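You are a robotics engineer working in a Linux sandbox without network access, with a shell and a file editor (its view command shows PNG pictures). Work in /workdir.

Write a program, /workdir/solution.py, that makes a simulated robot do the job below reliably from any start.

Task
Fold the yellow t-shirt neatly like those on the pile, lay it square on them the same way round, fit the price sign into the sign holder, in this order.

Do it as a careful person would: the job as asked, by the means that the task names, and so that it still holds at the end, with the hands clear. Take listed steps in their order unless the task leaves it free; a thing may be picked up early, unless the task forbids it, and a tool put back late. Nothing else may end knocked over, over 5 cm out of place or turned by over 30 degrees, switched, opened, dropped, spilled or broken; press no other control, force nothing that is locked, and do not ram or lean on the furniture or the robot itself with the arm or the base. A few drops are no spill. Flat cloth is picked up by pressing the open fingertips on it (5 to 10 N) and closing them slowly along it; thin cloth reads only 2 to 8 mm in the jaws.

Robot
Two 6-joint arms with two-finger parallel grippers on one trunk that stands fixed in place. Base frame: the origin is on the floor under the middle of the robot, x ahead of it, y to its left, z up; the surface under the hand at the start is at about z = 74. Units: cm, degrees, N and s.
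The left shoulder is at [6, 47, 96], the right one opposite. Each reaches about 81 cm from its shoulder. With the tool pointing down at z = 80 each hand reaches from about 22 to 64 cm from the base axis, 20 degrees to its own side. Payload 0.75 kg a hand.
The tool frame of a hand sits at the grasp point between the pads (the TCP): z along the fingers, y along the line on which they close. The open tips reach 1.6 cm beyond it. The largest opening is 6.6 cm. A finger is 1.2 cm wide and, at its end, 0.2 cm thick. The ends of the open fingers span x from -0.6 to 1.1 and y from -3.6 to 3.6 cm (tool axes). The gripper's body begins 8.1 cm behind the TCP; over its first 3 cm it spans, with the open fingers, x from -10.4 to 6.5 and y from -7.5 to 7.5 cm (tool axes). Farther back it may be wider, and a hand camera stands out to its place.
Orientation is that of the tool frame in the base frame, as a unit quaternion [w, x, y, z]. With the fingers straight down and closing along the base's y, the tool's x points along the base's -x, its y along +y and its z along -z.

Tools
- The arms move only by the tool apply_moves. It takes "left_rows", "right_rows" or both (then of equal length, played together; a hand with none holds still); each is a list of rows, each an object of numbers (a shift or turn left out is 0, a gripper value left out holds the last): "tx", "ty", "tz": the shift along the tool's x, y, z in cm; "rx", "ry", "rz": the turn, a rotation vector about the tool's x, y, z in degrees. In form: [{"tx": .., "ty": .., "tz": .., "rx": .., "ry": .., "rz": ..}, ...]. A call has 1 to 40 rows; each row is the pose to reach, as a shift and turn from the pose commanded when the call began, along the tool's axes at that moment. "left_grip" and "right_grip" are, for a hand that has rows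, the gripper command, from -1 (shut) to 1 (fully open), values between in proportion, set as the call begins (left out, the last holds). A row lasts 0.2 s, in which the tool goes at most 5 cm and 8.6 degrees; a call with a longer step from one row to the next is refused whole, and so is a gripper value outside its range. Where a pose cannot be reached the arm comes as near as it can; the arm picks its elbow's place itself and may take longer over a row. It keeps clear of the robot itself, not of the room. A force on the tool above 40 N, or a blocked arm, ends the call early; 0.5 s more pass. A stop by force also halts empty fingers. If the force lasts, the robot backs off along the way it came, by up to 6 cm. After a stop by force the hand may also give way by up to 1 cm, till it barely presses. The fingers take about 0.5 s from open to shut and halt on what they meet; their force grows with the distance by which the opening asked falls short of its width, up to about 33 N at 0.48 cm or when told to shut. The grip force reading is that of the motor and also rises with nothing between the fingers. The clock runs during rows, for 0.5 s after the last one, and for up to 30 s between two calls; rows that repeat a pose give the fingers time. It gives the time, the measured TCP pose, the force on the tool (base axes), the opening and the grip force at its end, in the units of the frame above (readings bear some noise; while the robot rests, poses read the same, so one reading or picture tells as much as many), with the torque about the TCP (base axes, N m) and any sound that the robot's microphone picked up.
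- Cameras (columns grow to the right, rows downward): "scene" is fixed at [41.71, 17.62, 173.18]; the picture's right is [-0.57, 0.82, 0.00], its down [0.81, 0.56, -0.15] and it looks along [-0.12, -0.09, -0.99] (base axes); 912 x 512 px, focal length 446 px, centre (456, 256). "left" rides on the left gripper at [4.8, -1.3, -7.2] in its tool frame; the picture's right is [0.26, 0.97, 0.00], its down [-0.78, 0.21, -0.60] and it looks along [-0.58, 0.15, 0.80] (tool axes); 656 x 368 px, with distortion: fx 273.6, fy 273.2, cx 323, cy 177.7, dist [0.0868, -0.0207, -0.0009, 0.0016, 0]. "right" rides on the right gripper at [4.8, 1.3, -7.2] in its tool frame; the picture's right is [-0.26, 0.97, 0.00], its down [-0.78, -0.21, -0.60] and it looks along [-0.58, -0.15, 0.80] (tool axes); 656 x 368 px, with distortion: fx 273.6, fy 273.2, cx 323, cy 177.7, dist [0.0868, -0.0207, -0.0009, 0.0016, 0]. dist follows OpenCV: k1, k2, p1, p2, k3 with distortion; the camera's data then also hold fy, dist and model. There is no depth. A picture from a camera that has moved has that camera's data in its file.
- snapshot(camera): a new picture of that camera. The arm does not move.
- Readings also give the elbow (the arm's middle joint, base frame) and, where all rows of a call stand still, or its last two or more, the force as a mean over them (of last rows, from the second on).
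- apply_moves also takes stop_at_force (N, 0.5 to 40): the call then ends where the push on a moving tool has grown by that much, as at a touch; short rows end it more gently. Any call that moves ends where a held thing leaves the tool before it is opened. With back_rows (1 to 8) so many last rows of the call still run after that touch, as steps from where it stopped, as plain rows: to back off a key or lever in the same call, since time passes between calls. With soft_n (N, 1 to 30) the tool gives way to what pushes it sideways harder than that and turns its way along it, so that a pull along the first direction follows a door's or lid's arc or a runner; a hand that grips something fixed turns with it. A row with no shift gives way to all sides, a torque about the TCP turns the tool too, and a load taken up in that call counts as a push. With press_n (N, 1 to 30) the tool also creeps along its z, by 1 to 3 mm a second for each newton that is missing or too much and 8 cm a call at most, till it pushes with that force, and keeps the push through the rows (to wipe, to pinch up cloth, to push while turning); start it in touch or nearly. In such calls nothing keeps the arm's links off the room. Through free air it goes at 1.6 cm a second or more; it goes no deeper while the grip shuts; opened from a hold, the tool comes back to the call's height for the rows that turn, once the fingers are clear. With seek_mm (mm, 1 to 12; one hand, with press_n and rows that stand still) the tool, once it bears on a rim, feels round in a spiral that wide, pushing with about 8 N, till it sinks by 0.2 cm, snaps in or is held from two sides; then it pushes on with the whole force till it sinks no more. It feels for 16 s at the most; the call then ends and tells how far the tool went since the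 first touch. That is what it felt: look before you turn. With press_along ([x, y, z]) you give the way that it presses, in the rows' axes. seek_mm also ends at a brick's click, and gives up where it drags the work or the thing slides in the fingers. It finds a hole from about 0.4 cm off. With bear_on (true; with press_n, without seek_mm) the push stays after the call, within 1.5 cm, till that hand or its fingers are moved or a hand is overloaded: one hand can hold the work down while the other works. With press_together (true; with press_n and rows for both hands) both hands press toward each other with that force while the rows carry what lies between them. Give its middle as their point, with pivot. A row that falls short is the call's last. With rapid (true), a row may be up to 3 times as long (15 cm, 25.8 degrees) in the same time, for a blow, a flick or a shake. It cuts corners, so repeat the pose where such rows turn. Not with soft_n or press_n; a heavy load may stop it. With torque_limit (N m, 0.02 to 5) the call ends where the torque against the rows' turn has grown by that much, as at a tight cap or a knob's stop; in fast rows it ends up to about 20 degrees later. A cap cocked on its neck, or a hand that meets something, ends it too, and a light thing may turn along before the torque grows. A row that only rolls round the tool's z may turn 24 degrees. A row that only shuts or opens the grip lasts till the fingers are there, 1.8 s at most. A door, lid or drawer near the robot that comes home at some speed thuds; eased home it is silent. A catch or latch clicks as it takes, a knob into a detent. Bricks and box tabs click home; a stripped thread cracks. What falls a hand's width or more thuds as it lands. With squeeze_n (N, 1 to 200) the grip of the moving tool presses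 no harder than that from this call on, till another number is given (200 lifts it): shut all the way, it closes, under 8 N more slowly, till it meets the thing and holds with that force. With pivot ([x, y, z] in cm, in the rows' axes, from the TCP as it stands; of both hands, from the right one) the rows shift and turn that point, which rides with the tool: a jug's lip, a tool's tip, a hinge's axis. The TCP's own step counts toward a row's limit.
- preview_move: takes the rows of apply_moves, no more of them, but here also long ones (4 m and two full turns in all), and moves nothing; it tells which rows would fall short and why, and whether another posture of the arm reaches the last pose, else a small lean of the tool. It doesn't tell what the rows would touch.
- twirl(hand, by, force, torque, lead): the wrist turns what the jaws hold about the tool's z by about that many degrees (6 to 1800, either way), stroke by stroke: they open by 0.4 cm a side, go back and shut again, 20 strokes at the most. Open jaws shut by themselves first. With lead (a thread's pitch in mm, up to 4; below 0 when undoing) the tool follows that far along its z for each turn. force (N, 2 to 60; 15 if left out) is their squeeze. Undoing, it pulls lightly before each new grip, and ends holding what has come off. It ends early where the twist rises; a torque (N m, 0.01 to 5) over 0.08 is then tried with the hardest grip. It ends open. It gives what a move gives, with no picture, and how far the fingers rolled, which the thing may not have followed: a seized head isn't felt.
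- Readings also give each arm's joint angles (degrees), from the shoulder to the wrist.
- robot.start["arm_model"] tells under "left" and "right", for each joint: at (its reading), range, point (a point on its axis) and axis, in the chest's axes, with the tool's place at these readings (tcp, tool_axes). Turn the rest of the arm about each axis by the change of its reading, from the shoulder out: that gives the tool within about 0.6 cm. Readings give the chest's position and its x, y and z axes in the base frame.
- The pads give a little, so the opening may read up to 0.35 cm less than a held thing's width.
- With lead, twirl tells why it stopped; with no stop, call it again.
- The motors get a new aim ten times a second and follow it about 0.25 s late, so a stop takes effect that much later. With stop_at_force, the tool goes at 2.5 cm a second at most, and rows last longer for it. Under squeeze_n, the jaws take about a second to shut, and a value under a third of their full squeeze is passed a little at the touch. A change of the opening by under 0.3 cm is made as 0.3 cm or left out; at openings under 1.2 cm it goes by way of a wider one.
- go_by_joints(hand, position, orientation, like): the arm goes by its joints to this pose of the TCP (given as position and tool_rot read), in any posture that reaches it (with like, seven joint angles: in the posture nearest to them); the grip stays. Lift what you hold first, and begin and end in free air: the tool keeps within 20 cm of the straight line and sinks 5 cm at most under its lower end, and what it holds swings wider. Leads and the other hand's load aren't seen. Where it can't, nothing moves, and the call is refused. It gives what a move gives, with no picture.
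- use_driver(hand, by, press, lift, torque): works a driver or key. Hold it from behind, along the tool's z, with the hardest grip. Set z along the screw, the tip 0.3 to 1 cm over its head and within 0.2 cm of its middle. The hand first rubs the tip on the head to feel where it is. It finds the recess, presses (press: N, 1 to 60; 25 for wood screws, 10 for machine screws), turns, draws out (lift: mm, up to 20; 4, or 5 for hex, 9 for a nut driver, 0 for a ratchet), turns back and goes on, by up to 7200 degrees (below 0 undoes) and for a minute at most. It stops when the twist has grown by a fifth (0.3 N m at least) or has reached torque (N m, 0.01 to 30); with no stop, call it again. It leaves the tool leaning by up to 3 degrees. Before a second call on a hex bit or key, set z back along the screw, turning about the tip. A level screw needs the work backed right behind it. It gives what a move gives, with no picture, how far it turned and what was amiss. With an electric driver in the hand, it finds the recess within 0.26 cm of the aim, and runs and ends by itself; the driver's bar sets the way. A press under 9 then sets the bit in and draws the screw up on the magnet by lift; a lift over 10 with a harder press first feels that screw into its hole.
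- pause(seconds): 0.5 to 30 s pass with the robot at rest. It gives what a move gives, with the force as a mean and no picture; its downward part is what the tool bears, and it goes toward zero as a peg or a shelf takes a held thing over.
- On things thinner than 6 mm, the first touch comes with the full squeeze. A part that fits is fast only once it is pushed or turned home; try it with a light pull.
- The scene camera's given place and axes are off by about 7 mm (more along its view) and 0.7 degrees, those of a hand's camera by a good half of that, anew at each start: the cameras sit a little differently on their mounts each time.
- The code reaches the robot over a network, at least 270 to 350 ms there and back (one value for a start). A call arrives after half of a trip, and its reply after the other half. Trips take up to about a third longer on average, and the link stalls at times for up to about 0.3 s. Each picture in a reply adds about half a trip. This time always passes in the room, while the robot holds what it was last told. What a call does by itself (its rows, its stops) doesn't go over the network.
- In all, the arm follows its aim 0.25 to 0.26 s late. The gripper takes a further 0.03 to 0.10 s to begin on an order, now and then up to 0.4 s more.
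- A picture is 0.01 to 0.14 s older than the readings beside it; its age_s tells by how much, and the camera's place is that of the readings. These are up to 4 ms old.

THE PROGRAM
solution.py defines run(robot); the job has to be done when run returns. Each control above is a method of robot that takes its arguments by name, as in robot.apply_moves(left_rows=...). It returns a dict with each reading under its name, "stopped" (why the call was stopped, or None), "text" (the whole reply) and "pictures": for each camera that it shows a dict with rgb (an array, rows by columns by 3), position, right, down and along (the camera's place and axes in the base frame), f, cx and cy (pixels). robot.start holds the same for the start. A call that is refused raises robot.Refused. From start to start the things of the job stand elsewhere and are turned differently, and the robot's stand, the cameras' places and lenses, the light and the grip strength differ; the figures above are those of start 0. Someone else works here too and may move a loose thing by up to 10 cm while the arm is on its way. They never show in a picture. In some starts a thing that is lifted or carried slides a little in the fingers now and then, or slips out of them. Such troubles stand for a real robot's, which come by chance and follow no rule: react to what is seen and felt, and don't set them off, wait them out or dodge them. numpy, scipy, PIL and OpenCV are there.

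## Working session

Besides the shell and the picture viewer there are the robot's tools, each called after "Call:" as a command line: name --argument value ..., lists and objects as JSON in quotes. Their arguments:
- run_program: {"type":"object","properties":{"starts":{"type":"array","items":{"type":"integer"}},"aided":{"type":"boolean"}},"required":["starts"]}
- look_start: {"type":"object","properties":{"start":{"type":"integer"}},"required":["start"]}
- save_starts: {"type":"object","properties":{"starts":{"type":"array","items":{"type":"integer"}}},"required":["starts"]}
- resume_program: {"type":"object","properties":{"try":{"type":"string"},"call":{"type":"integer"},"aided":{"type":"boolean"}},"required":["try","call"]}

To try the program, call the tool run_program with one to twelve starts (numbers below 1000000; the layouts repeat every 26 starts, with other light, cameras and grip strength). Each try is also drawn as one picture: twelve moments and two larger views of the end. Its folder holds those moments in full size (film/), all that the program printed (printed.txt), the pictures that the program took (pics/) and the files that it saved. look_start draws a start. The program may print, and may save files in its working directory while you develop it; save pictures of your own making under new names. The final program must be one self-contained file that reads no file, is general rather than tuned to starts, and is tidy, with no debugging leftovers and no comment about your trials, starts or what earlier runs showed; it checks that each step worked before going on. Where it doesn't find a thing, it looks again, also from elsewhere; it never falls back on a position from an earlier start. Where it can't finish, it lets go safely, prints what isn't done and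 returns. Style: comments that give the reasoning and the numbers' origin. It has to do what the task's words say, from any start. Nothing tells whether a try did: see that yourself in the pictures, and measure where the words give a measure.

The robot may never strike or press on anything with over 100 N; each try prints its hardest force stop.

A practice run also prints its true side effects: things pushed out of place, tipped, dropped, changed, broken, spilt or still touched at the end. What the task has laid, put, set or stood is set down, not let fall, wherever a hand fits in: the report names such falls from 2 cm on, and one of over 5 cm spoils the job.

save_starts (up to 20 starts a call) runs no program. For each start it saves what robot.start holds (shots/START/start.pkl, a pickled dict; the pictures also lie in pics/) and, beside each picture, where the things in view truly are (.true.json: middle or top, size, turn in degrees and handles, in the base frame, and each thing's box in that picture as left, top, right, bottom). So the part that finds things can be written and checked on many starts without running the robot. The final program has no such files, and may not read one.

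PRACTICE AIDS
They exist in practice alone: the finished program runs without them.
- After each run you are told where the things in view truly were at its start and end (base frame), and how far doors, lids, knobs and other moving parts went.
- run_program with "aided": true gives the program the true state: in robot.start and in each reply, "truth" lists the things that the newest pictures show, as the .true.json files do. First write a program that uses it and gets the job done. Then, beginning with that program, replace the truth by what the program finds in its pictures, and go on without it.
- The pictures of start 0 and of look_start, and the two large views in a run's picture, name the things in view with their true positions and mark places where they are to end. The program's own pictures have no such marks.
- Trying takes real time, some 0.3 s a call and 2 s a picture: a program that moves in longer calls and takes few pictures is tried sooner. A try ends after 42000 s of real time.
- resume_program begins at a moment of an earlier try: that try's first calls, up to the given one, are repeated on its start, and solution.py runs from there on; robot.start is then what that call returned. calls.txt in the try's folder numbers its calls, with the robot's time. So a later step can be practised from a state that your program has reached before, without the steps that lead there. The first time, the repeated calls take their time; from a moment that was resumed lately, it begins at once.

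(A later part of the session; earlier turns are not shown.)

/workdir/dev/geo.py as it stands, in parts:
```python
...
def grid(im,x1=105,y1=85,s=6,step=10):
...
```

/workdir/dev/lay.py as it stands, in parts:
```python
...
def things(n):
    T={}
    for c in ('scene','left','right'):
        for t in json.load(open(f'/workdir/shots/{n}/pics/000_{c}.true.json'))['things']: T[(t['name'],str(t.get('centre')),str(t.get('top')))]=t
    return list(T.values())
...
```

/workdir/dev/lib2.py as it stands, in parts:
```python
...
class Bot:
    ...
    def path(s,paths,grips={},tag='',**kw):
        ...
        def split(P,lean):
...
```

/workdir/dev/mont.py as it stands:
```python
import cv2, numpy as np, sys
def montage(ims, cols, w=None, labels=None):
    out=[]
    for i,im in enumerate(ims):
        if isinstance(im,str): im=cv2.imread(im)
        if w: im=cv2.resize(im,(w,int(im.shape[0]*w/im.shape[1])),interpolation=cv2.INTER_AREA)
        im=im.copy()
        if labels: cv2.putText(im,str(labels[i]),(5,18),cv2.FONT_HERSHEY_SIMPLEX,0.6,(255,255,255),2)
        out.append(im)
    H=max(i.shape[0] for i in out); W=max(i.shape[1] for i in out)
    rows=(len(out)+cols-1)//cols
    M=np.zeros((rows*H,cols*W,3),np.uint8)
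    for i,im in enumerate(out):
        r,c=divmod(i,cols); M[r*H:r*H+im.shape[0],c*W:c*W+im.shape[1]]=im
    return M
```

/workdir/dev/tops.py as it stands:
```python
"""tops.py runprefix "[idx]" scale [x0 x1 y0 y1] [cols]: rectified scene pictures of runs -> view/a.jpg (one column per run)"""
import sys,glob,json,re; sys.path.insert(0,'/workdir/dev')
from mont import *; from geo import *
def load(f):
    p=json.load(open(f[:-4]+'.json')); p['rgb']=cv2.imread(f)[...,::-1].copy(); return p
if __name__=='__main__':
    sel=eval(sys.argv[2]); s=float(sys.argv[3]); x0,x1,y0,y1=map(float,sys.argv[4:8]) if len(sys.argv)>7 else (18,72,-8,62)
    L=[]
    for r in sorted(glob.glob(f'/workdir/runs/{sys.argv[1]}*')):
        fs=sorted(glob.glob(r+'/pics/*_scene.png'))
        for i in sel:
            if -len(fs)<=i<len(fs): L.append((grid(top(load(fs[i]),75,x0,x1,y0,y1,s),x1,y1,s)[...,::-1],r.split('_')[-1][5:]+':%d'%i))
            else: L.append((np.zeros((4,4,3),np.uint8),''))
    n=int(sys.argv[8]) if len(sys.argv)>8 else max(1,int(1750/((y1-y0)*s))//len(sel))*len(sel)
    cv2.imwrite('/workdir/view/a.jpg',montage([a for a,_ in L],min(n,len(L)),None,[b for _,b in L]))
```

Call:
run_program --starts '[0,5,22,8,19,2,11,6]' --aided true

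```text
start 0: the program ran to its end; ended at 141 s after 61 calls; force stops 6, the hardest at 53 N; side effects: none; picture: runs/014_start0/film.png
truly, at the start (base frame, cm): yellow t-shirt middle [47.8, 38.2, 77.2], its own corners (two of the hem, then the upper outer ends) [[39.8, 35.8, 74.2], [46.5, 38.4, 74.2], [53.7, 28.5, 74.1], [41.3, 44.9, 74.1]], the middle of its top edge [55.8, 36.6, 74.5], 19% lying open; price sign middle [32.0, -7.2, 76.5], turned -63.0 degrees; sign holder top [33.5, 1.0, 74.6], turned -90.0 degrees; folded yellow t-shirt middle [50.3, 3.6, 77.1], turned -86.0 degrees; folded yellow t-shirt middle [50.3, 4.1, 75.0], turned -89.0 degrees; lacquer tin middle [41.0, -26.0, 77.1], turned 0.0 degrees
truly, at the end (base frame, cm): yellow t-shirt middle [51.8, 7.8, 78.6], its own corners (two of the hem, then the upper outer ends) [[48.9, 17.4, 74.2], [41.2, 15.2, 74.2], [56.2, -1.8, 78.2], [52.6, 10.2, 79.7]], the middle of its top edge [58.3, 3.9, 78.4], 29% lying open; price sign middle [32.0, -7.2, 76.5], turned -63.0 degrees; sign holder top [33.5, 1.0, 74.6], turned -90.0 degrees; lacquer tin middle [41.0, -26.0, 77.1], turned 0.0 degrees; lacquer tin middle [42.0, -36.0, 77.1], turned 0.0 degrees; striped napkin middle [45.9, 71.3, 76.5], its own corners [[38.1, 72.8, 74.1], [42.1, 65.0, 74.2], [41.5, 62.2, 74.1], [56.1, 75.6, 75.0]], 19% lying open; lacquer tin middle [40.5, -46.0, 77.1], turned 0.0 degrees

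start 5: the program ran to its end; ended at 135 s after 58 calls; force stops 2, the hardest at 51 N; side effects: none; picture: runs/014_start5/film.png
truly, at the start (base frame, cm): yellow t-shirt middle [53.8, 39.2, 77.2], its own corners (two of the hem, then the upper outer ends) [[46.8, 34.7, 74.2], [52.4, 39.1, 74.2], [62.2, 31.6, 74.1], [45.6, 43.8, 74.1]], the middle of its top edge [61.9, 40.0, 74.5], 19% lying open; price sign middle [45.0, -11.0, 76.5], turned -122.0 degrees; sign holder top [38.5, 1.0, 74.6], turned -90.0 degrees; folded yellow t-shirt middle [58.0, 4.3, 77.1], turned -89.0 degrees; folded yellow t-shirt middle [57.8, 4.6, 75.0], turned -92.0 degrees; lacquer tin middle [46.0, -26.0, 77.1], turned 0.0 degrees; lacquer tin middle [47.0, -36.0, 77.1], turned 0.0 degrees
truly, at the end (base frame, cm): yellow t-shirt middle [54.8, 7.9, 78.3], its own corners (two of the hem, then the upper outer ends) [[47.9, 21.7, 74.2], [39.1, 12.5, 74.2], [60.2, -2.5, 78.3], [64.4, 15.7, 74.8]], the middle of its top edge [64.3, 4.6, 78.3], 39% lying open; price sign middle [45.0, -11.0, 76.5], turned -122.0 degrees; sign holder top [38.5, 1.0, 74.6], turned -90.0 degrees; lacquer tin middle [46.0, -26.0, 77.1], turned 0.0 degrees; lacquer tin middle [47.0, -36.0, 77.1], turned 0.0 degrees; striped napkin middle [50.9, 71.3, 76.5], its own corners [[43.1, 72.8, 74.1], [47.1, 65.0, 74.2], [46.5, 62.2, 74.1], [61.1, 75.6, 75.0]], 19% lying open; lacquer tin middle [45.5, -46.0, 77.1], turned 0.0 degrees

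start 22: the program ran to its end; ended at 133 s after 58 calls; force stops 2, the hardest at 52 N; side effects: none; picture: runs/014_start22/film.png
truly, at the start (base frame, cm): yellow t-shirt middle [62.4, 34.2, 77.2], its own corners (two of the hem, then the upper outer ends) [[54.2, 35.8, 74.2], [61.3, 35.0, 74.2], [63.1, 22.8, 74.1], [59.7, 43.2, 74.1]], the middle of its top edge [68.7, 29.1, 74.5], 19% lying open; price sign middle [34.7, -16.5, 76.5], turned -102.0 degrees; sign holder top [38.5, -4.0, 74.6], turned -90.0 degrees; lacquer tin middle [46.0, -31.0, 77.1], turned 0.0 degrees; folded yellow t-shirt middle [60.7, -5.4, 77.1], turned -97.0 degrees; folded yellow t-shirt middle [60.5, -5.7, 75.0], turned -100.0 degrees; lacquer tin middle [47.0, -41.0, 77.1], turned 0.0 degrees; cinnamon tin middle [70.0, 55.0, 76.3], turned -90.0 degrees; striped napkin middle [50.9, 66.3, 76.5], its own corners [[43.0, 67.8, 74.1], [47.0, 60.0, 74.2], [46.5, 57.3, 74.1], [61.0, 70.6, 75.0]], 19% lying open; chocolate pack middle [70.0, 60.5, 76.5], turned 0.0 degrees
truly, at the end (base frame, cm): yellow t-shirt middle [59.9, -1.8, 79.2], its own corners (two of the hem, then the upper outer ends) [[56.1, 11.0, 74.1], [46.9, 7.3, 74.2], [62.9, -11.6, 78.2], [63.8, -3.5, 81.5]], the middle of its top edge [66.9, -6.5, 78.3], 33% lying open; price sign middle [34.7, -16.5, 76.5], turned -102.0 degrees; sign holder top [38.5, -4.0, 74.6], turned -90.0 degrees; lacquer tin middle [46.0, -31.0, 77.1], turned 0.0 degrees; lacquer tin middle [47.0, -41.0, 77.1], turned 0.0 degrees; striped napkin middle [50.9, 66.3, 76.5], its own corners [[43.0, 67.8, 74.1], [47.0, 60.0, 74.2], [46.5, 57.3, 74.1], [61.0, 70.6, 75.0]], 19% lying open

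start 8: the program ran to its end; ended at 68 s after 28 calls; force stops 0; side effects: fair tee is still touched; picture: runs/014_start8/film.png
truly, at the start (base frame, cm): yellow t-shirt middle [55.2, 25.8, 77.2], its own corners (two of the hem, then the upper outer ends) [[47.1, 23.6, 74.2], [53.9, 26.0, 74.2], [60.9, 15.9, 74.1], [48.8, 32.6, 74.1]], the middle of its top edge [63.1, 24.0, 74.5], 19% lying open; price sign middle [31.2, -22.5, 76.5], turned -103.0 degrees; sign holder top [33.5, -14.0, 74.6], turned -90.0 degrees; folded yellow t-shirt middle [50.3, -16.3, 77.1], turned -74.0 degrees; folded yellow t-shirt middle [50.1, -15.5, 75.0], turned -77.0 degrees; cinnamon tin middle [65.0, 45.0, 76.3], turned -90.0 degrees
truly, at the end (base frame, cm): yellow t-shirt middle [42.3, 20.0, 74.9], its own corners (two of the hem, then the upper outer ends) [[26.0, 35.0, 75.0], [26.9, 6.2, 74.2], [44.4, -3.1, 74.8], [45.3, 39.9, 74.1]], the middle of its top edge [53.3, 18.1, 74.2], 62% lying open; price sign middle [31.2, -22.5, 76.5], turned -103.0 degrees; sign holder top [33.5, -14.0, 74.6], turned -90.0 degrees; folded yellow t-shirt middle [50.1, -15.5, 75.0], turned -77.0 degrees; folded yellow t-shirt middle [50.3, -16.3, 77.1], turned -74.0 degrees; cinnamon tin middle [65.0, 45.0, 76.3], turned -90.0 degrees; ink tin middle [91.5, 3.0, 77.1], turned -90.0 degrees; chocolate pack middle [65.0, 50.5, 76.5], turned 0.0 degrees; ink tin middle [75.0, -25.5, 77.1], turned -90.0 degrees; ink tin middle [91.0, -11.0, 77.1], turned -90.0 degrees
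EXC Exception('not holding')

start 19: the program ran to its end; ended at 135 s after 54 calls; force stops 1, the hardest at 40 N; side effects: none; picture: runs/014_start19/film.png
truly, at the start (base frame, cm): yellow t-shirt middle [60.5, 17.1, 77.2], its own corners (two of the hem, then the upper outer ends) [[52.3, 16.2, 74.2], [59.3, 17.6, 74.2], [64.7, 6.5, 74.1], [55.3, 24.9, 74.1]], the middle of its top edge [68.1, 14.2, 74.5], 19% lying open; price sign middle [34.6, -15.6, 76.5], turned -66.0 degrees; sign holder top [38.5, -14.0, 74.6], turned -90.0 degrees; folded yellow t-shirt middle [57.4, -16.0, 77.1], turned -83.0 degrees; folded yellow t-shirt middle [57.5, -15.3, 75.0], turned -86.0 degrees
truly, at the end (base frame, cm): yellow t-shirt middle [58.5, -17.1, 80.2], its own corners (two of the hem, then the upper outer ends) [[62.2, -5.5, 79.0], [63.9, -24.6, 79.3], [60.6, -16.2, 79.8], [58.7, -15.1, 81.7]], the middle of its top edge [64.2, -14.9, 79.8], 20% lying open; price sign middle [34.6, -15.6, 76.5], turned -66.0 degrees; sign holder top [38.5, -14.0, 74.6], turned -90.0 degrees; lacquer tin middle [46.0, -41.0, 77.1], turned 0.0 degrees; striped napkin middle [50.9, 56.3, 76.5], its own corners [[43.1, 57.8, 74.1], [47.0, 50.0, 74.2], [46.5, 47.2, 74.1], [61.1, 60.6, 75.0]], 19% lying open; folded yellow t-shirt middle [57.4, -16.0, 77.1], turned -83.0 degrees; folded yellow t-shirt middle [57.5, -15.3, 75.0], turned -86.0 degrees

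start 2: the program ran to its end; ended at 100 s after 36 calls; force stops 0; side effects: fair tee is still touched; picture: runs/014_start2/film.png
truly, at the start (base frame, cm): yellow t-shirt middle [53.9, 14.6, 77.2], its own corners (two of the hem, then the upper outer ends) [[45.9, 12.1, 74.2], [52.5, 14.8, 74.2], [60.0, 5.0, 74.1], [47.2, 21.2, 74.1]], the middle of its top edge [61.9, 13.2, 74.5], 19% lying open; price sign middle [37.7, -30.6, 76.5], turned -76.0 degrees; sign holder top [33.5, -19.0, 74.6], turned -90.0 degrees; folded yellow t-shirt middle [55.6, -19.7, 77.1], turned -88.0 degrees; folded yellow t-shirt middle [55.5, -19.4, 75.0], turned -91.0 degrees; lacquer tin middle [41.0, -46.0, 77.1], turned 0.0 degrees; lacquer tin middle [42.0, -56.0, 77.1], turned 0.0 degrees
truly, at the end (base frame, cm): yellow t-shirt middle [38.3, 10.1, 74.1], its own corners (two of the hem, then the upper outer ends) [[24.1, 7.6, 65.2], [24.9, -0.7, 68.4], [45.5, 18.4, 74.8], [47.2, 9.6, 74.7]], the middle of its top edge [55.5, 17.7, 74.2], 40% lying open; price sign middle [37.7, -30.6, 76.5], turned -76.0 degrees; sign holder top [33.5, -19.0, 74.6], turned -90.0 degrees; folded yellow t-shirt middle [55.5, -19.4, 75.0], turned -91.0 degrees; folded yellow t-shirt middle [55.6, -19.7, 77.1], turned -88.0 degrees; striped napkin middle [45.9, 51.3, 76.5], its own corners [[38.1, 52.8, 74.1], [42.0, 45.0, 74.2], [41.5, 42.2, 74.1], [56.1, 55.6, 75.0]], 19% lying open; cinnamon tin middle [65.0, 40.0, 76.3], turned -90.0 degrees; chocolate pack middle [65.0, 45.5, 76.5], turned 0.0 degrees
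EXC Exception('not holding')

start 11: the program ran to its end; ended at 96 s after 38 calls; force stops 2, the hardest at 53 N; side effects: none; picture: runs/014_start11/film.png
truly, at the start (base frame, cm): yellow t-shirt middle [52.9, 33.4, 77.2], its own corners (two of the hem, then the upper outer ends) [[45.1, 30.4, 74.2], [51.6, 33.5, 74.2], [59.6, 24.1, 74.1], [45.8, 39.5, 74.1]], the middle of its top edge [61.0, 32.4, 74.5], 19% lying open; price sign middle [38.1, -16.8, 76.5], turned -93.0 degrees; sign holder top [38.5, -4.0, 74.6], turned -90.0 degrees; folded yellow t-shirt middle [57.9, -4.0, 77.1], turned -88.0 degrees; folded yellow t-shirt middle [57.7, -3.7, 75.0], turned -91.0 degrees; lacquer tin middle [46.0, -31.0, 77.1], turned 0.0 degrees; lacquer tin middle [47.0, -41.0, 77.1], turned 0.0 degrees
truly, at the end (base frame, cm): yellow t-shirt middle [61.3, 29.4, 76.4], its own corners (two of the hem, then the upper outer ends) [[62.8, 19.0, 74.2], [60.3, 31.2, 75.2], [61.0, 30.6, 76.4], [72.5, 25.8, 74.3]], the middle of its top edge [66.0, 25.6, 75.6], 21% lying open; price sign middle [38.1, -16.8, 76.5], turned -93.0 degrees; sign holder top [38.5, -4.0, 74.6], turned -90.0 degrees; folded yellow t-shirt middle [57.7, -3.7, 75.0], turned -91.0 degrees; folded yellow t-shirt middle [57.9, -4.0, 77.1], turned -88.0 degrees; cinnamon tin middle [70.0, 55.0, 76.3], turned -90.0 degrees; striped napkin middle [50.9, 66.3, 76.5], its own corners [[43.0, 67.8, 74.1], [47.0, 60.0, 74.2], [46.5, 57.3, 74.1], [61.0, 70.6, 75.0]], 19% lying open; chocolate pack middle [70.0, 60.5, 76.5], turned 0.0 degrees
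EXC Exception('not holding')

start 6: the program ran to its end; ended at 47 s after 18 calls; force stops 0; side effects: none; picture: runs/014_start6/film.png
truly, at the start (base frame, cm): yellow t-shirt middle [59.9, 24.5, 77.2], its own corners (two of the hem, then the upper outer ends) [[51.6, 24.1, 74.2], [58.7, 25.0, 74.2], [63.3, 13.6, 74.1], [55.2, 32.6, 74.1]], the middle of its top edge [67.3, 21.0, 74.5], 19% lying open; price sign middle [36.8, -11.0, 76.5], turned -74.0 degrees; sign holder top [38.5, -4.0, 74.6], turned -90.0 degrees; folded yellow t-shirt middle [57.5, 2.2, 77.1], turned -90.0 degrees; folded yellow t-shirt middle [57.3, 2.4, 75.0], turned -92.0 degrees; lacquer tin middle [46.0, -31.0, 77.1], turned 0.0 degrees; lacquer tin middle [47.0, -41.0, 77.1], turned 0.0 degrees
truly, at the end (base frame, cm): yellow t-shirt middle [48.9, 29.1, 75.6], its own corners (two of the hem, then the upper outer ends) [[37.7, 42.4, 74.4], [37.8, 16.0, 74.2], [49.7, 5.2, 78.8], [48.6, 46.9, 74.9]], the middle of its top edge [54.0, 27.1, 74.2], 43% lying open; price sign middle [36.8, -11.0, 76.5], turned -74.0 degrees; sign holder top [38.5, -4.0, 74.6], turned -90.0 degrees; lacquer tin middle [46.0, -31.0, 77.1], turned 0.0 degrees; lacquer tin middle [47.0, -41.0, 77.1], turned 0.0 degrees; striped napkin middle [50.9, 66.3, 76.5], its own corners [[43.1, 67.8, 74.1], [47.1, 60.0, 74.2], [46.5, 57.2, 74.1], [61.1, 70.6, 75.0]], 19% lying open; lacquer tin middle [45.5, -51.0, 77.1], turned 0.0 degrees
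EXC Exception('hem short')
```

```bash
cd /workdir; cat > dev/rows.py <<'E'
"""rows.py run "starts" "[idx]" scale x0 x1 y0 y1 -> view/a.jpg, one row per start"""
import sys,glob; sys.path.insert(0,'/workdir/dev')
from tops import *
run=sys.argv[1]; sel=eval(sys.argv[3]); s=float(sys.argv[4]); x0,x1,y0,y1=map(float,sys.argv[5:9]); L=[]
for n in sys.argv[2].split():
    fs=sorted(glob.glob(f'/workdir/runs/{run}_start{n}/pics/*_scene.png'))
    for i in sel:
        L.append((grid(top(load(fs[i]),76,x0,x1,y0,y1,s),x1,y1,s)[...,::-1],n+':%d'%i) if -len(fs)<=i<len(fs) else (np.zeros((4,4,3),np.uint8),''))
cv2.imwrite('/workdir/view/a.jpg',montage([a for a,_ in L],int(sys.argv[9]) if len(sys.argv)>9 else len(sel),None,[b for _,b in L]))
E
python3 dev/rows.py 014 "19 22 0 5 2" "[2,3,5,-1]" 4.8 20 75 -28 52; for s in 0 5 22 19 11; do echo == $s; grep -E "stopped|cross" runs/014_start$s/log.txt | cut -c1-400 | sed 's/ q\[[^]]*\]//g; s/; the commanded.*//; s/ o[0-9.]* g[0-9.]*//g' | head -5; done
```

```text
== 0
[10 down t=25.5 w=380] r [36.8 13.3 76.3] e[0.1 0.5 2.3] Fz4.8 | l [39.3 38.5 75.8] e[ 0.7 -0.3  1.8] Fz8.3 ['stops so far: 1, the hardest at 46 N', 'stopped in row 1 (left hand): the force on the tool passed its limit at 46 N (the readings are from after the stop)
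[12 shut t=27.5 w=425] r [36.8 13.4 76.2] e[0.1 0.5 2.2] Fz3.7 | l [39.5 38.5 75.8] e[ 0.9 -0.3  1.8] Fz5.5 ['stops so far: 2, the hardest at 46 N', 'stopped in row 1 (left hand): the force on the tool passed its limit at 40 N (the readings are from after the stop)
[33 down t=86.2 w=1242] r [39.7 17.7 76.5] e[-0.9  1.4  3.9] Fz1.8 | l [35. 31. 76.] e[ 0.9 -1.   2.9] Fz9.4 ['right hand out of reach, approached as far as the arm can: row 2 (row 2: joint 2 at its end (1 is at the shoulder); short by 1.0 cm and 1.0 degrees)', 'stops so far: 3, the hardest at 53 N', 'stopped in row 2 (left hand): the force on the
[34 down t=87.5 w=1260] r [40.  17.6 76.6] e[-0.7  1.3  3.9] Fz-0.1 | l [35.2 30.9 76.1] e[ 1.2 -1.   2.9] Fz10.8 ['right hand out of reach, approached as far as the arm can: row 1 (row 1: joint 2 at its end (1 is at the shoulder); short by 1.1 cm and 1.0 degrees)', 'stops so far: 4, the hardest at 53 N', 'stopped in row 1 (left hand): the force o
cross 14.5 5.0 -11.359670882586753
== 5
[3 jaws t=6.1 w=81] l [54.  39.  77.5] e[ 0.2 -0.2  0.5] Fz2.6 ['stopped in row 1 (left hand): the held thing left the tool
[4 slide t=9.1 w=183] l [42.9 24.6 77.1] e[ 0.4  0.3 -0.4] Fz4.0 ['stopped in row 7 (left hand): the held thing left the tool
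[11 down t=23.5 w=342] r [42.8 13.3 75.3] e[0.1 0.1 0.8] Fz2.2 | l [43.9 37.9 75.8] e[ 0.6 -0.3  2. ] Fz6.1 ['stops so far: 1, the hardest at 51 N', 'stopped in row 1 (left hand): the force on the tool passed its limit at 51 N (the readings are from after the stop)
cross 14.5 6.5 -10.199207276391347
[44 down t=110.2 w=1465] r [44.1 15.7 76.3] e[ 0.1 -0.2  2.6] Fz-0.3 | l [42.  30.5 76.3] e[ 1.1 -0.4  2.2] Fz10.9 ['right hand out of reach, approached as far as the arm can: row 1 (row 1: joint 2 at its end (1 is at the shoulder); short by 2.5 cm and 4.0 degrees)', 'stops so far: 2, the hardest at 51 N', 'stopped in row 1 (left hand): the force on 
== 22
[4 slide t=6.8 w=113] l [62.3 33.9 77.4] e[19.8  9.7 -0.1] Fz0.9 ['stopped in row 2 (left hand): the held thing left the tool
[11 down t=21.6 w=269] r [43.2 12.5 75.4] e[ 0.2 -0.3  0.3] Fz1.9 | l [43.4 35.7 75.9] e[1.1 0.1 1.8] Fz5.4 ['stops so far: 1, the hardest at 40 N', 'stopped in row 1 (right hand): the force on the tool passed its limit at 40 N (the readings are from after the stop)
cross 14.5 6.5 -9.574662139245603
[44 down t=109.5 w=1426] r [44.4 14.9 75.7] e[-0.2  0.3  2.5] Fz0.7 | l [42.1 29.3 76.2] e[ 1.3 -0.4  2.2] Fz11.5 ['right hand out of reach, approached as far as the arm can: row 1 (row 1: joint 2 at its end (1 is at the shoulder); short by 2.4 cm and 2.0 degrees)', 'stops so far: 2, the hardest at 52 N', 'stopped in row 1 (left hand): the force o
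== 19
[10 down t=20.3 w=307] r [42.3  7.5 76.3] e[0.1 0.5 2.4] Fz1.6 | l [41.6 28.6 75.8] e[ 0.3 -0.3  2. ] Fz4.7 ['stops so far: 1, the hardest at 40 N', 'stopped in row 1 (right hand): the force on the tool passed its limit at 40 N (the readings are from after the stop)
cross 17.5 12.0 -9.216508780313681
== 11
[10 down t=20.2 w=233] r [43.3 12.9 76. ] e[0.3 0.7 1.8] Fz2.6 | l [43.4 36.3 75.8] e[ 0.6 -0.4  1.9] Fz3.6 ['stops so far: 1, the hardest at 45 N', 'stopped in row 1 (left hand): the force on the tool passed its limit at 45 N (the readings are from after the stop)
[24 lift t=66.6 w=1127] r [ 41.3  16.1 109.6] e[ 0.2  0.6 -2.4] Fz1.6 | l [ 71.5  38.6 110.4] e[ 0.  -0.6 -1.6] Fz-2.7 ['stops so far: 1, the hardest at 45 N', 'stopped in row 15 (right hand): the held thing left the tool
[36 deeper t=93.0 w=1318] r [45.2 15.2 75.9] e[0.  0.  0.6] Fz5.6 | l [44.2 30.6 75.6] e[-0.   0.   0.6] Fz7.6 ['right hand out of reach, approached as far as the arm can: row 1 (row 1: joint 2 at its end (1 is at the shoulder); short by 0.5 cm and 0.0 degrees)', 'stops so far: 2, the hardest at 53 N', 'stopped in row 1 (left hand): the force on 
    t=spread(b,hx,hy); t=strip(b,t,hx,hy); t,F,u=cross(b,t,hx,var); place(b,t,F,u,pile)
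  File "solution.py", line 199, in cross
```

View /workdir/view/a.jpg

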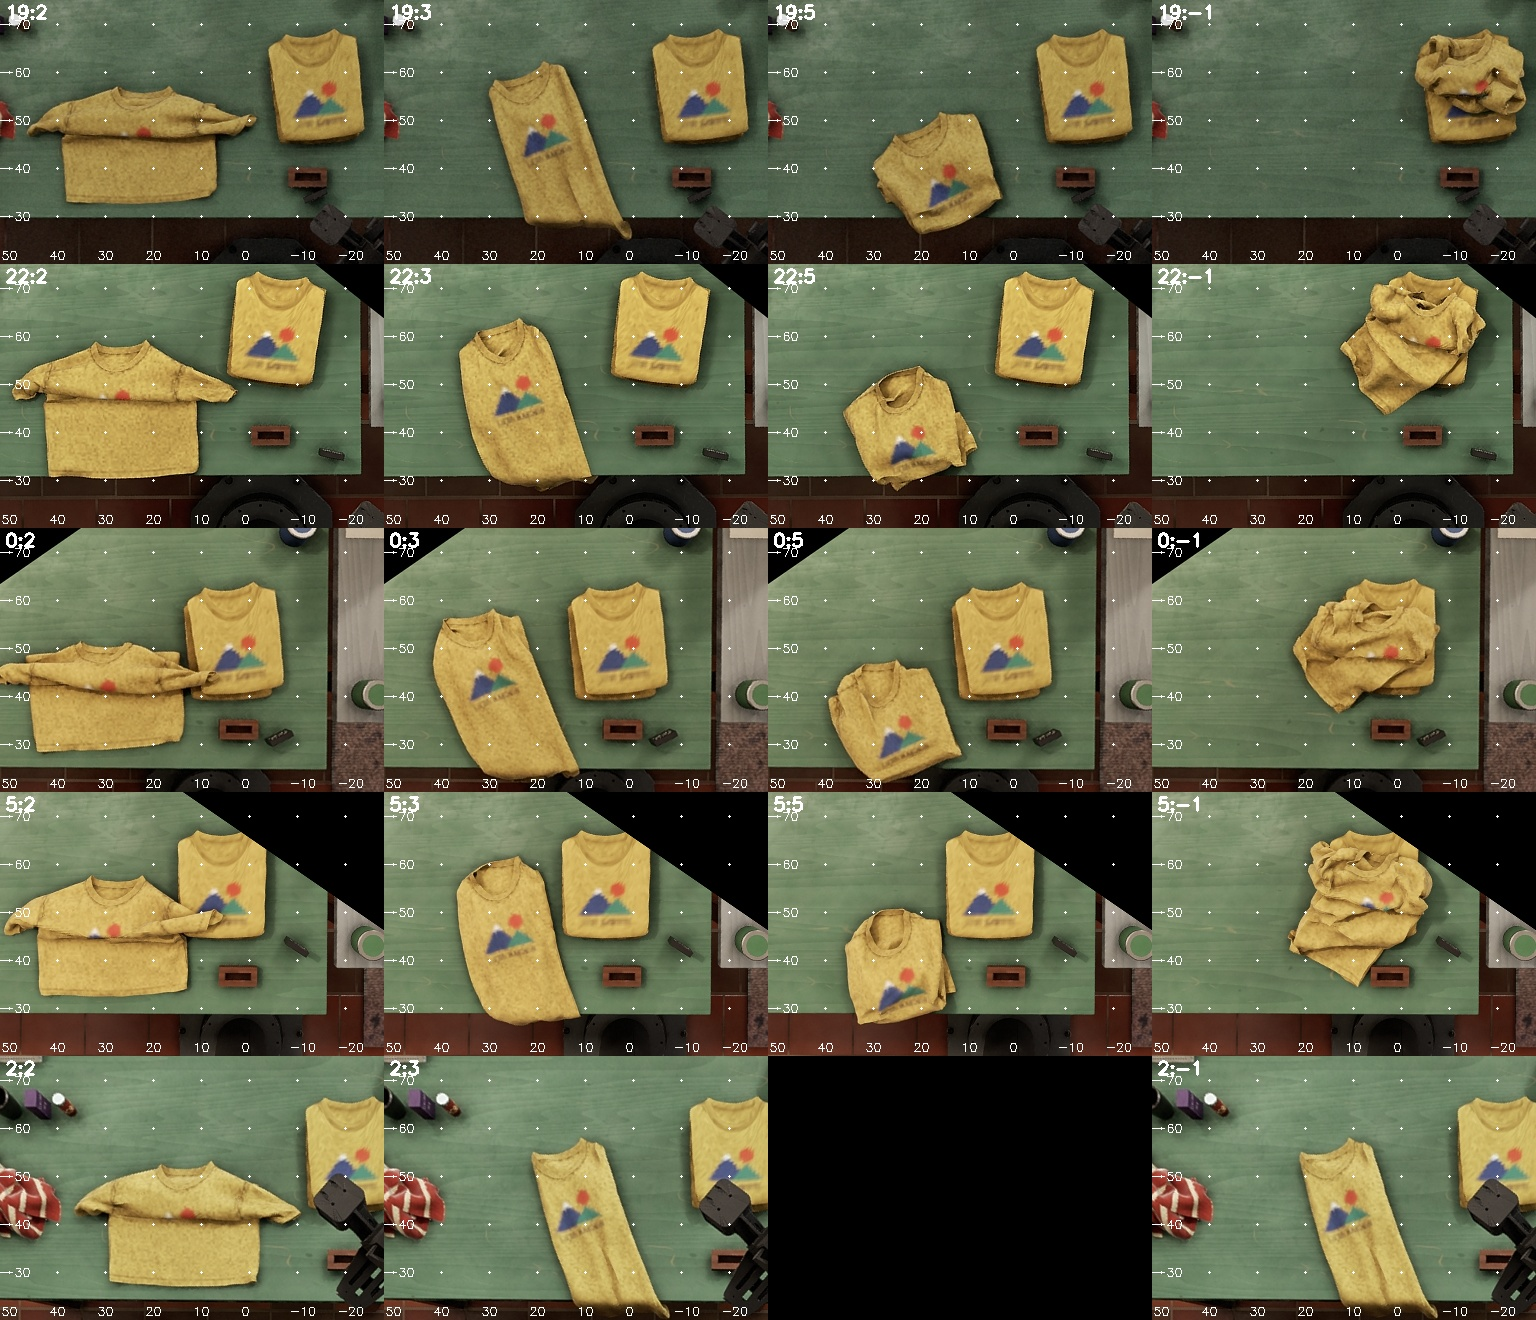

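```bash
cd /workdir
cat > /tmp/r.py <<'E'
import sys; sys.path.insert(0,'dev')
from lay import *
def Rmax(z): return 30.23+np.sqrt(50.5**2-(z-100.65)**2)
S={'L':np.array([6,47]),'R':np.array([6,-47])}
for n in range(26):
    T=things(n); g=lambda s:[t for t in T if t['name']==s]
    if not g('folded yellow t-shirt'): continue
    p=max(g('folded yellow t-shirt'),key=lambda t:t['centre'][2])
    a=np.radians(p['yaw']+90); u=np.array([np.cos(a),np.sin(a)]); l=np.array([-u[1],u[0]]); N=np.array(p['centre'][:2])-u*11.45
    out=[]
    for far,near in('LR','RL'):
        for side in (1,-1):
            d=lambda h,s,t,z:np.linalg.norm(N+u*s+l*t-S[h])-Rmax(z)
            out.append('far%s/%s: %5.1f %5.1f'%(far,'lr'[side<0],max(d(far,17.5,8*side,83),d(near,1.5,8*side,83)),max(d(far,17.5,-6*side,97),d(near,1.5,-6*side,97))))
    print('%2d'%n,np.round(N),'%3d'%round(p['yaw']+90),' | '.join(out))
E
python3 /tmp/r.py
```

```text
 0 [39.  3.]   4 farL/l: -10.5 -10.1 | farL/r:  -5.5 -15.2 | farR/l:  -0.4 -12.7 | farR/r: -10.9  -4.8
 1 [46. -5.]  14 farL/l:  -9.7  -1.5 | farL/r:   3.2 -11.2 | farR/l:  -0.1  -9.2 | farR/r:  -4.3  -4.1
 2 [ 44. -20.]   2 farL/l:   3.0  10.9 | farL/r:  15.6   1.5 | farR/l:  -6.6   2.6 | farR/r:   7.5  -7.9
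 3 [ 45. -20.]  18 farL/l:  -2.2   7.5 | farL/r:  12.4  -3.5 | farR/l:  -7.9   2.7 | farR/r:   7.7  -9.0
 4 [55. 11.]   4 farL/l:   4.9  -2.3 | farL/r:   1.9   0.4 | farR/l:  16.2   4.5 | farR/r:   6.5  11.8
 5 [47.  4.]   1 farL/l:  -5.1  -4.8 | farL/r:  -0.4  -9.7 | farR/l:   5.4  -6.8 | farR/r:  -4.9   1.0
 6 [46.  2.]   0 farL/l:  -6.8  -3.8 | farL/r:   0.6 -11.2 | farR/l:   3.6  -8.6 | farR/r:  -6.8  -0.9
 7 [49. -9.] -18 farL/l:   4.8   8.2 | farL/r:  12.3   2.5 | farR/l:  -4.0  -5.0 | farR/r:  -0.7  -8.6
 8 [ 39. -19.]  16 farL/l:  -5.4   4.4 | farL/r:   9.3  -6.6 | farR/l: -10.7  -0.1 | farR/r:   4.9 -11.8
 9 [ 49. -10.]   8 farL/l:  -2.8   4.8 | farL/r:   9.5  -4.4 | farR/l:  -1.8  -3.8 | farR/r:   1.0  -5.9
10 [45. -6.]  22 farL/l: -12.2  -2.9 | farL/r:   2.0 -13.5 | farR/l:  -2.1  -8.4 | farR/r:  -3.4  -5.9
11 [46. -4.]   2 farL/l:  -5.7   0.7 | farL/r:   5.2  -7.5 | farR/l:  -0.4  -9.4 | farR/r:  -4.7  -4.7
13 [49.  8.] -26 farL/l:   0.6  -4.5 | farL/r:  -0.8  -4.4 | farR/l:   5.3 -10.5 | farR/r:  -9.2   0.4
14 [48. -1.]  -9 farL/l:  -3.7   0.4 | farL/r:   4.6  -5.9 | farR/l:   1.6 -11.5 | farR/r:  -7.6  -3.0
16 [45. -3.]  -1 farL/l:  -7.4  -1.5 | farL/r:   2.9  -9.3 | farR/l:  -0.9 -12.1 | farR/r:  -7.4  -5.3
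17 [54. -3.]  -5 farL/l:   1.9   6.3 | farL/r:  10.5  -0.2 | farR/l:   6.1  -5.7 | farR/r:  -1.6   1.7
18 [55. 11.] -19 farL/l:   6.2  -1.0 | farL/r:   2.7   1.2 | farR/l:  13.0  -1.9 | farR/r:  -0.5   8.2
19 [ 46. -17.]   7 farL/l:   0.8   9.0 | farL/r:  13.8  -0.7 | farR/l:  -8.2   1.3 | farR/r:   6.2  -9.5
20 [54. -6.]  17 farL/l:  -3.6   4.5 | farL/r:   9.2  -5.1 | farR/l:   4.9  -2.8 | farR/r:   1.5   1.1
21 [46.  1.] -12 farL/l:  -5.3  -1.7 | farL/r:   2.5  -7.6 | farR/l:   0.6 -13.2 | farR/r: -10.1  -4.0
22 [49. -4.]  -7 farL/l:  -1.1   3.6 | farL/r:   7.9  -3.1 | farR/l:   1.1  -8.4 | farR/r:  -3.9  -3.4
24 [44.  6.]   2 farL/l:  -5.1  -7.6 | farL/r:  -3.2  -9.8 | farR/l:   5.1  -7.3 | farR/r:  -5.5   0.6
```

Call:
look_start --start 15

```text
clock: 0.0
left_position: [37.86, 37.3, 106.36]
left_tool_rot: [-0.005, 0.001, 1.0, 0.002]
left_ft_force: [0.6, -0.3, 0.6]
left_moment: [-0.02, 0.0, 0.0]
left_opening: 6.59
left_grip_force: 0.2
left_joint angles: [16.9, -4.6, 0.0, 94.7, 0.0, 90.6, 16.7]
left_elbow: [9.39, 46.0, 126.4]
right_position: [34.66, -7.26, 102.86]
right_tool_rot: [-0.003, -0.001, 1.0, -0.006]
right_ft_force: [0.3, -0.2, 0.0]
right_moment: [0.01, -0.02, -0.01]
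right_opening: 6.59
right_grip_force: 0.0
right_joint angles: [54.2, 28.3, 0.0, 55.4, 0.0, 97.1, 54.0]
right_elbow: [17.4, -31.2, 119.59]
chest position: [-0.0, 0.0, 95.99]
chest axes: [[1.0, 0.0, 0.0], [0.0, 1.0, 0.0], [0.0, 0.0, 1.0]]
pictures: runs/015_start15/pics/000_scene.png, runs/015_start15/pics/000_right.png, runs/015_start15/pics/000_left.png
```

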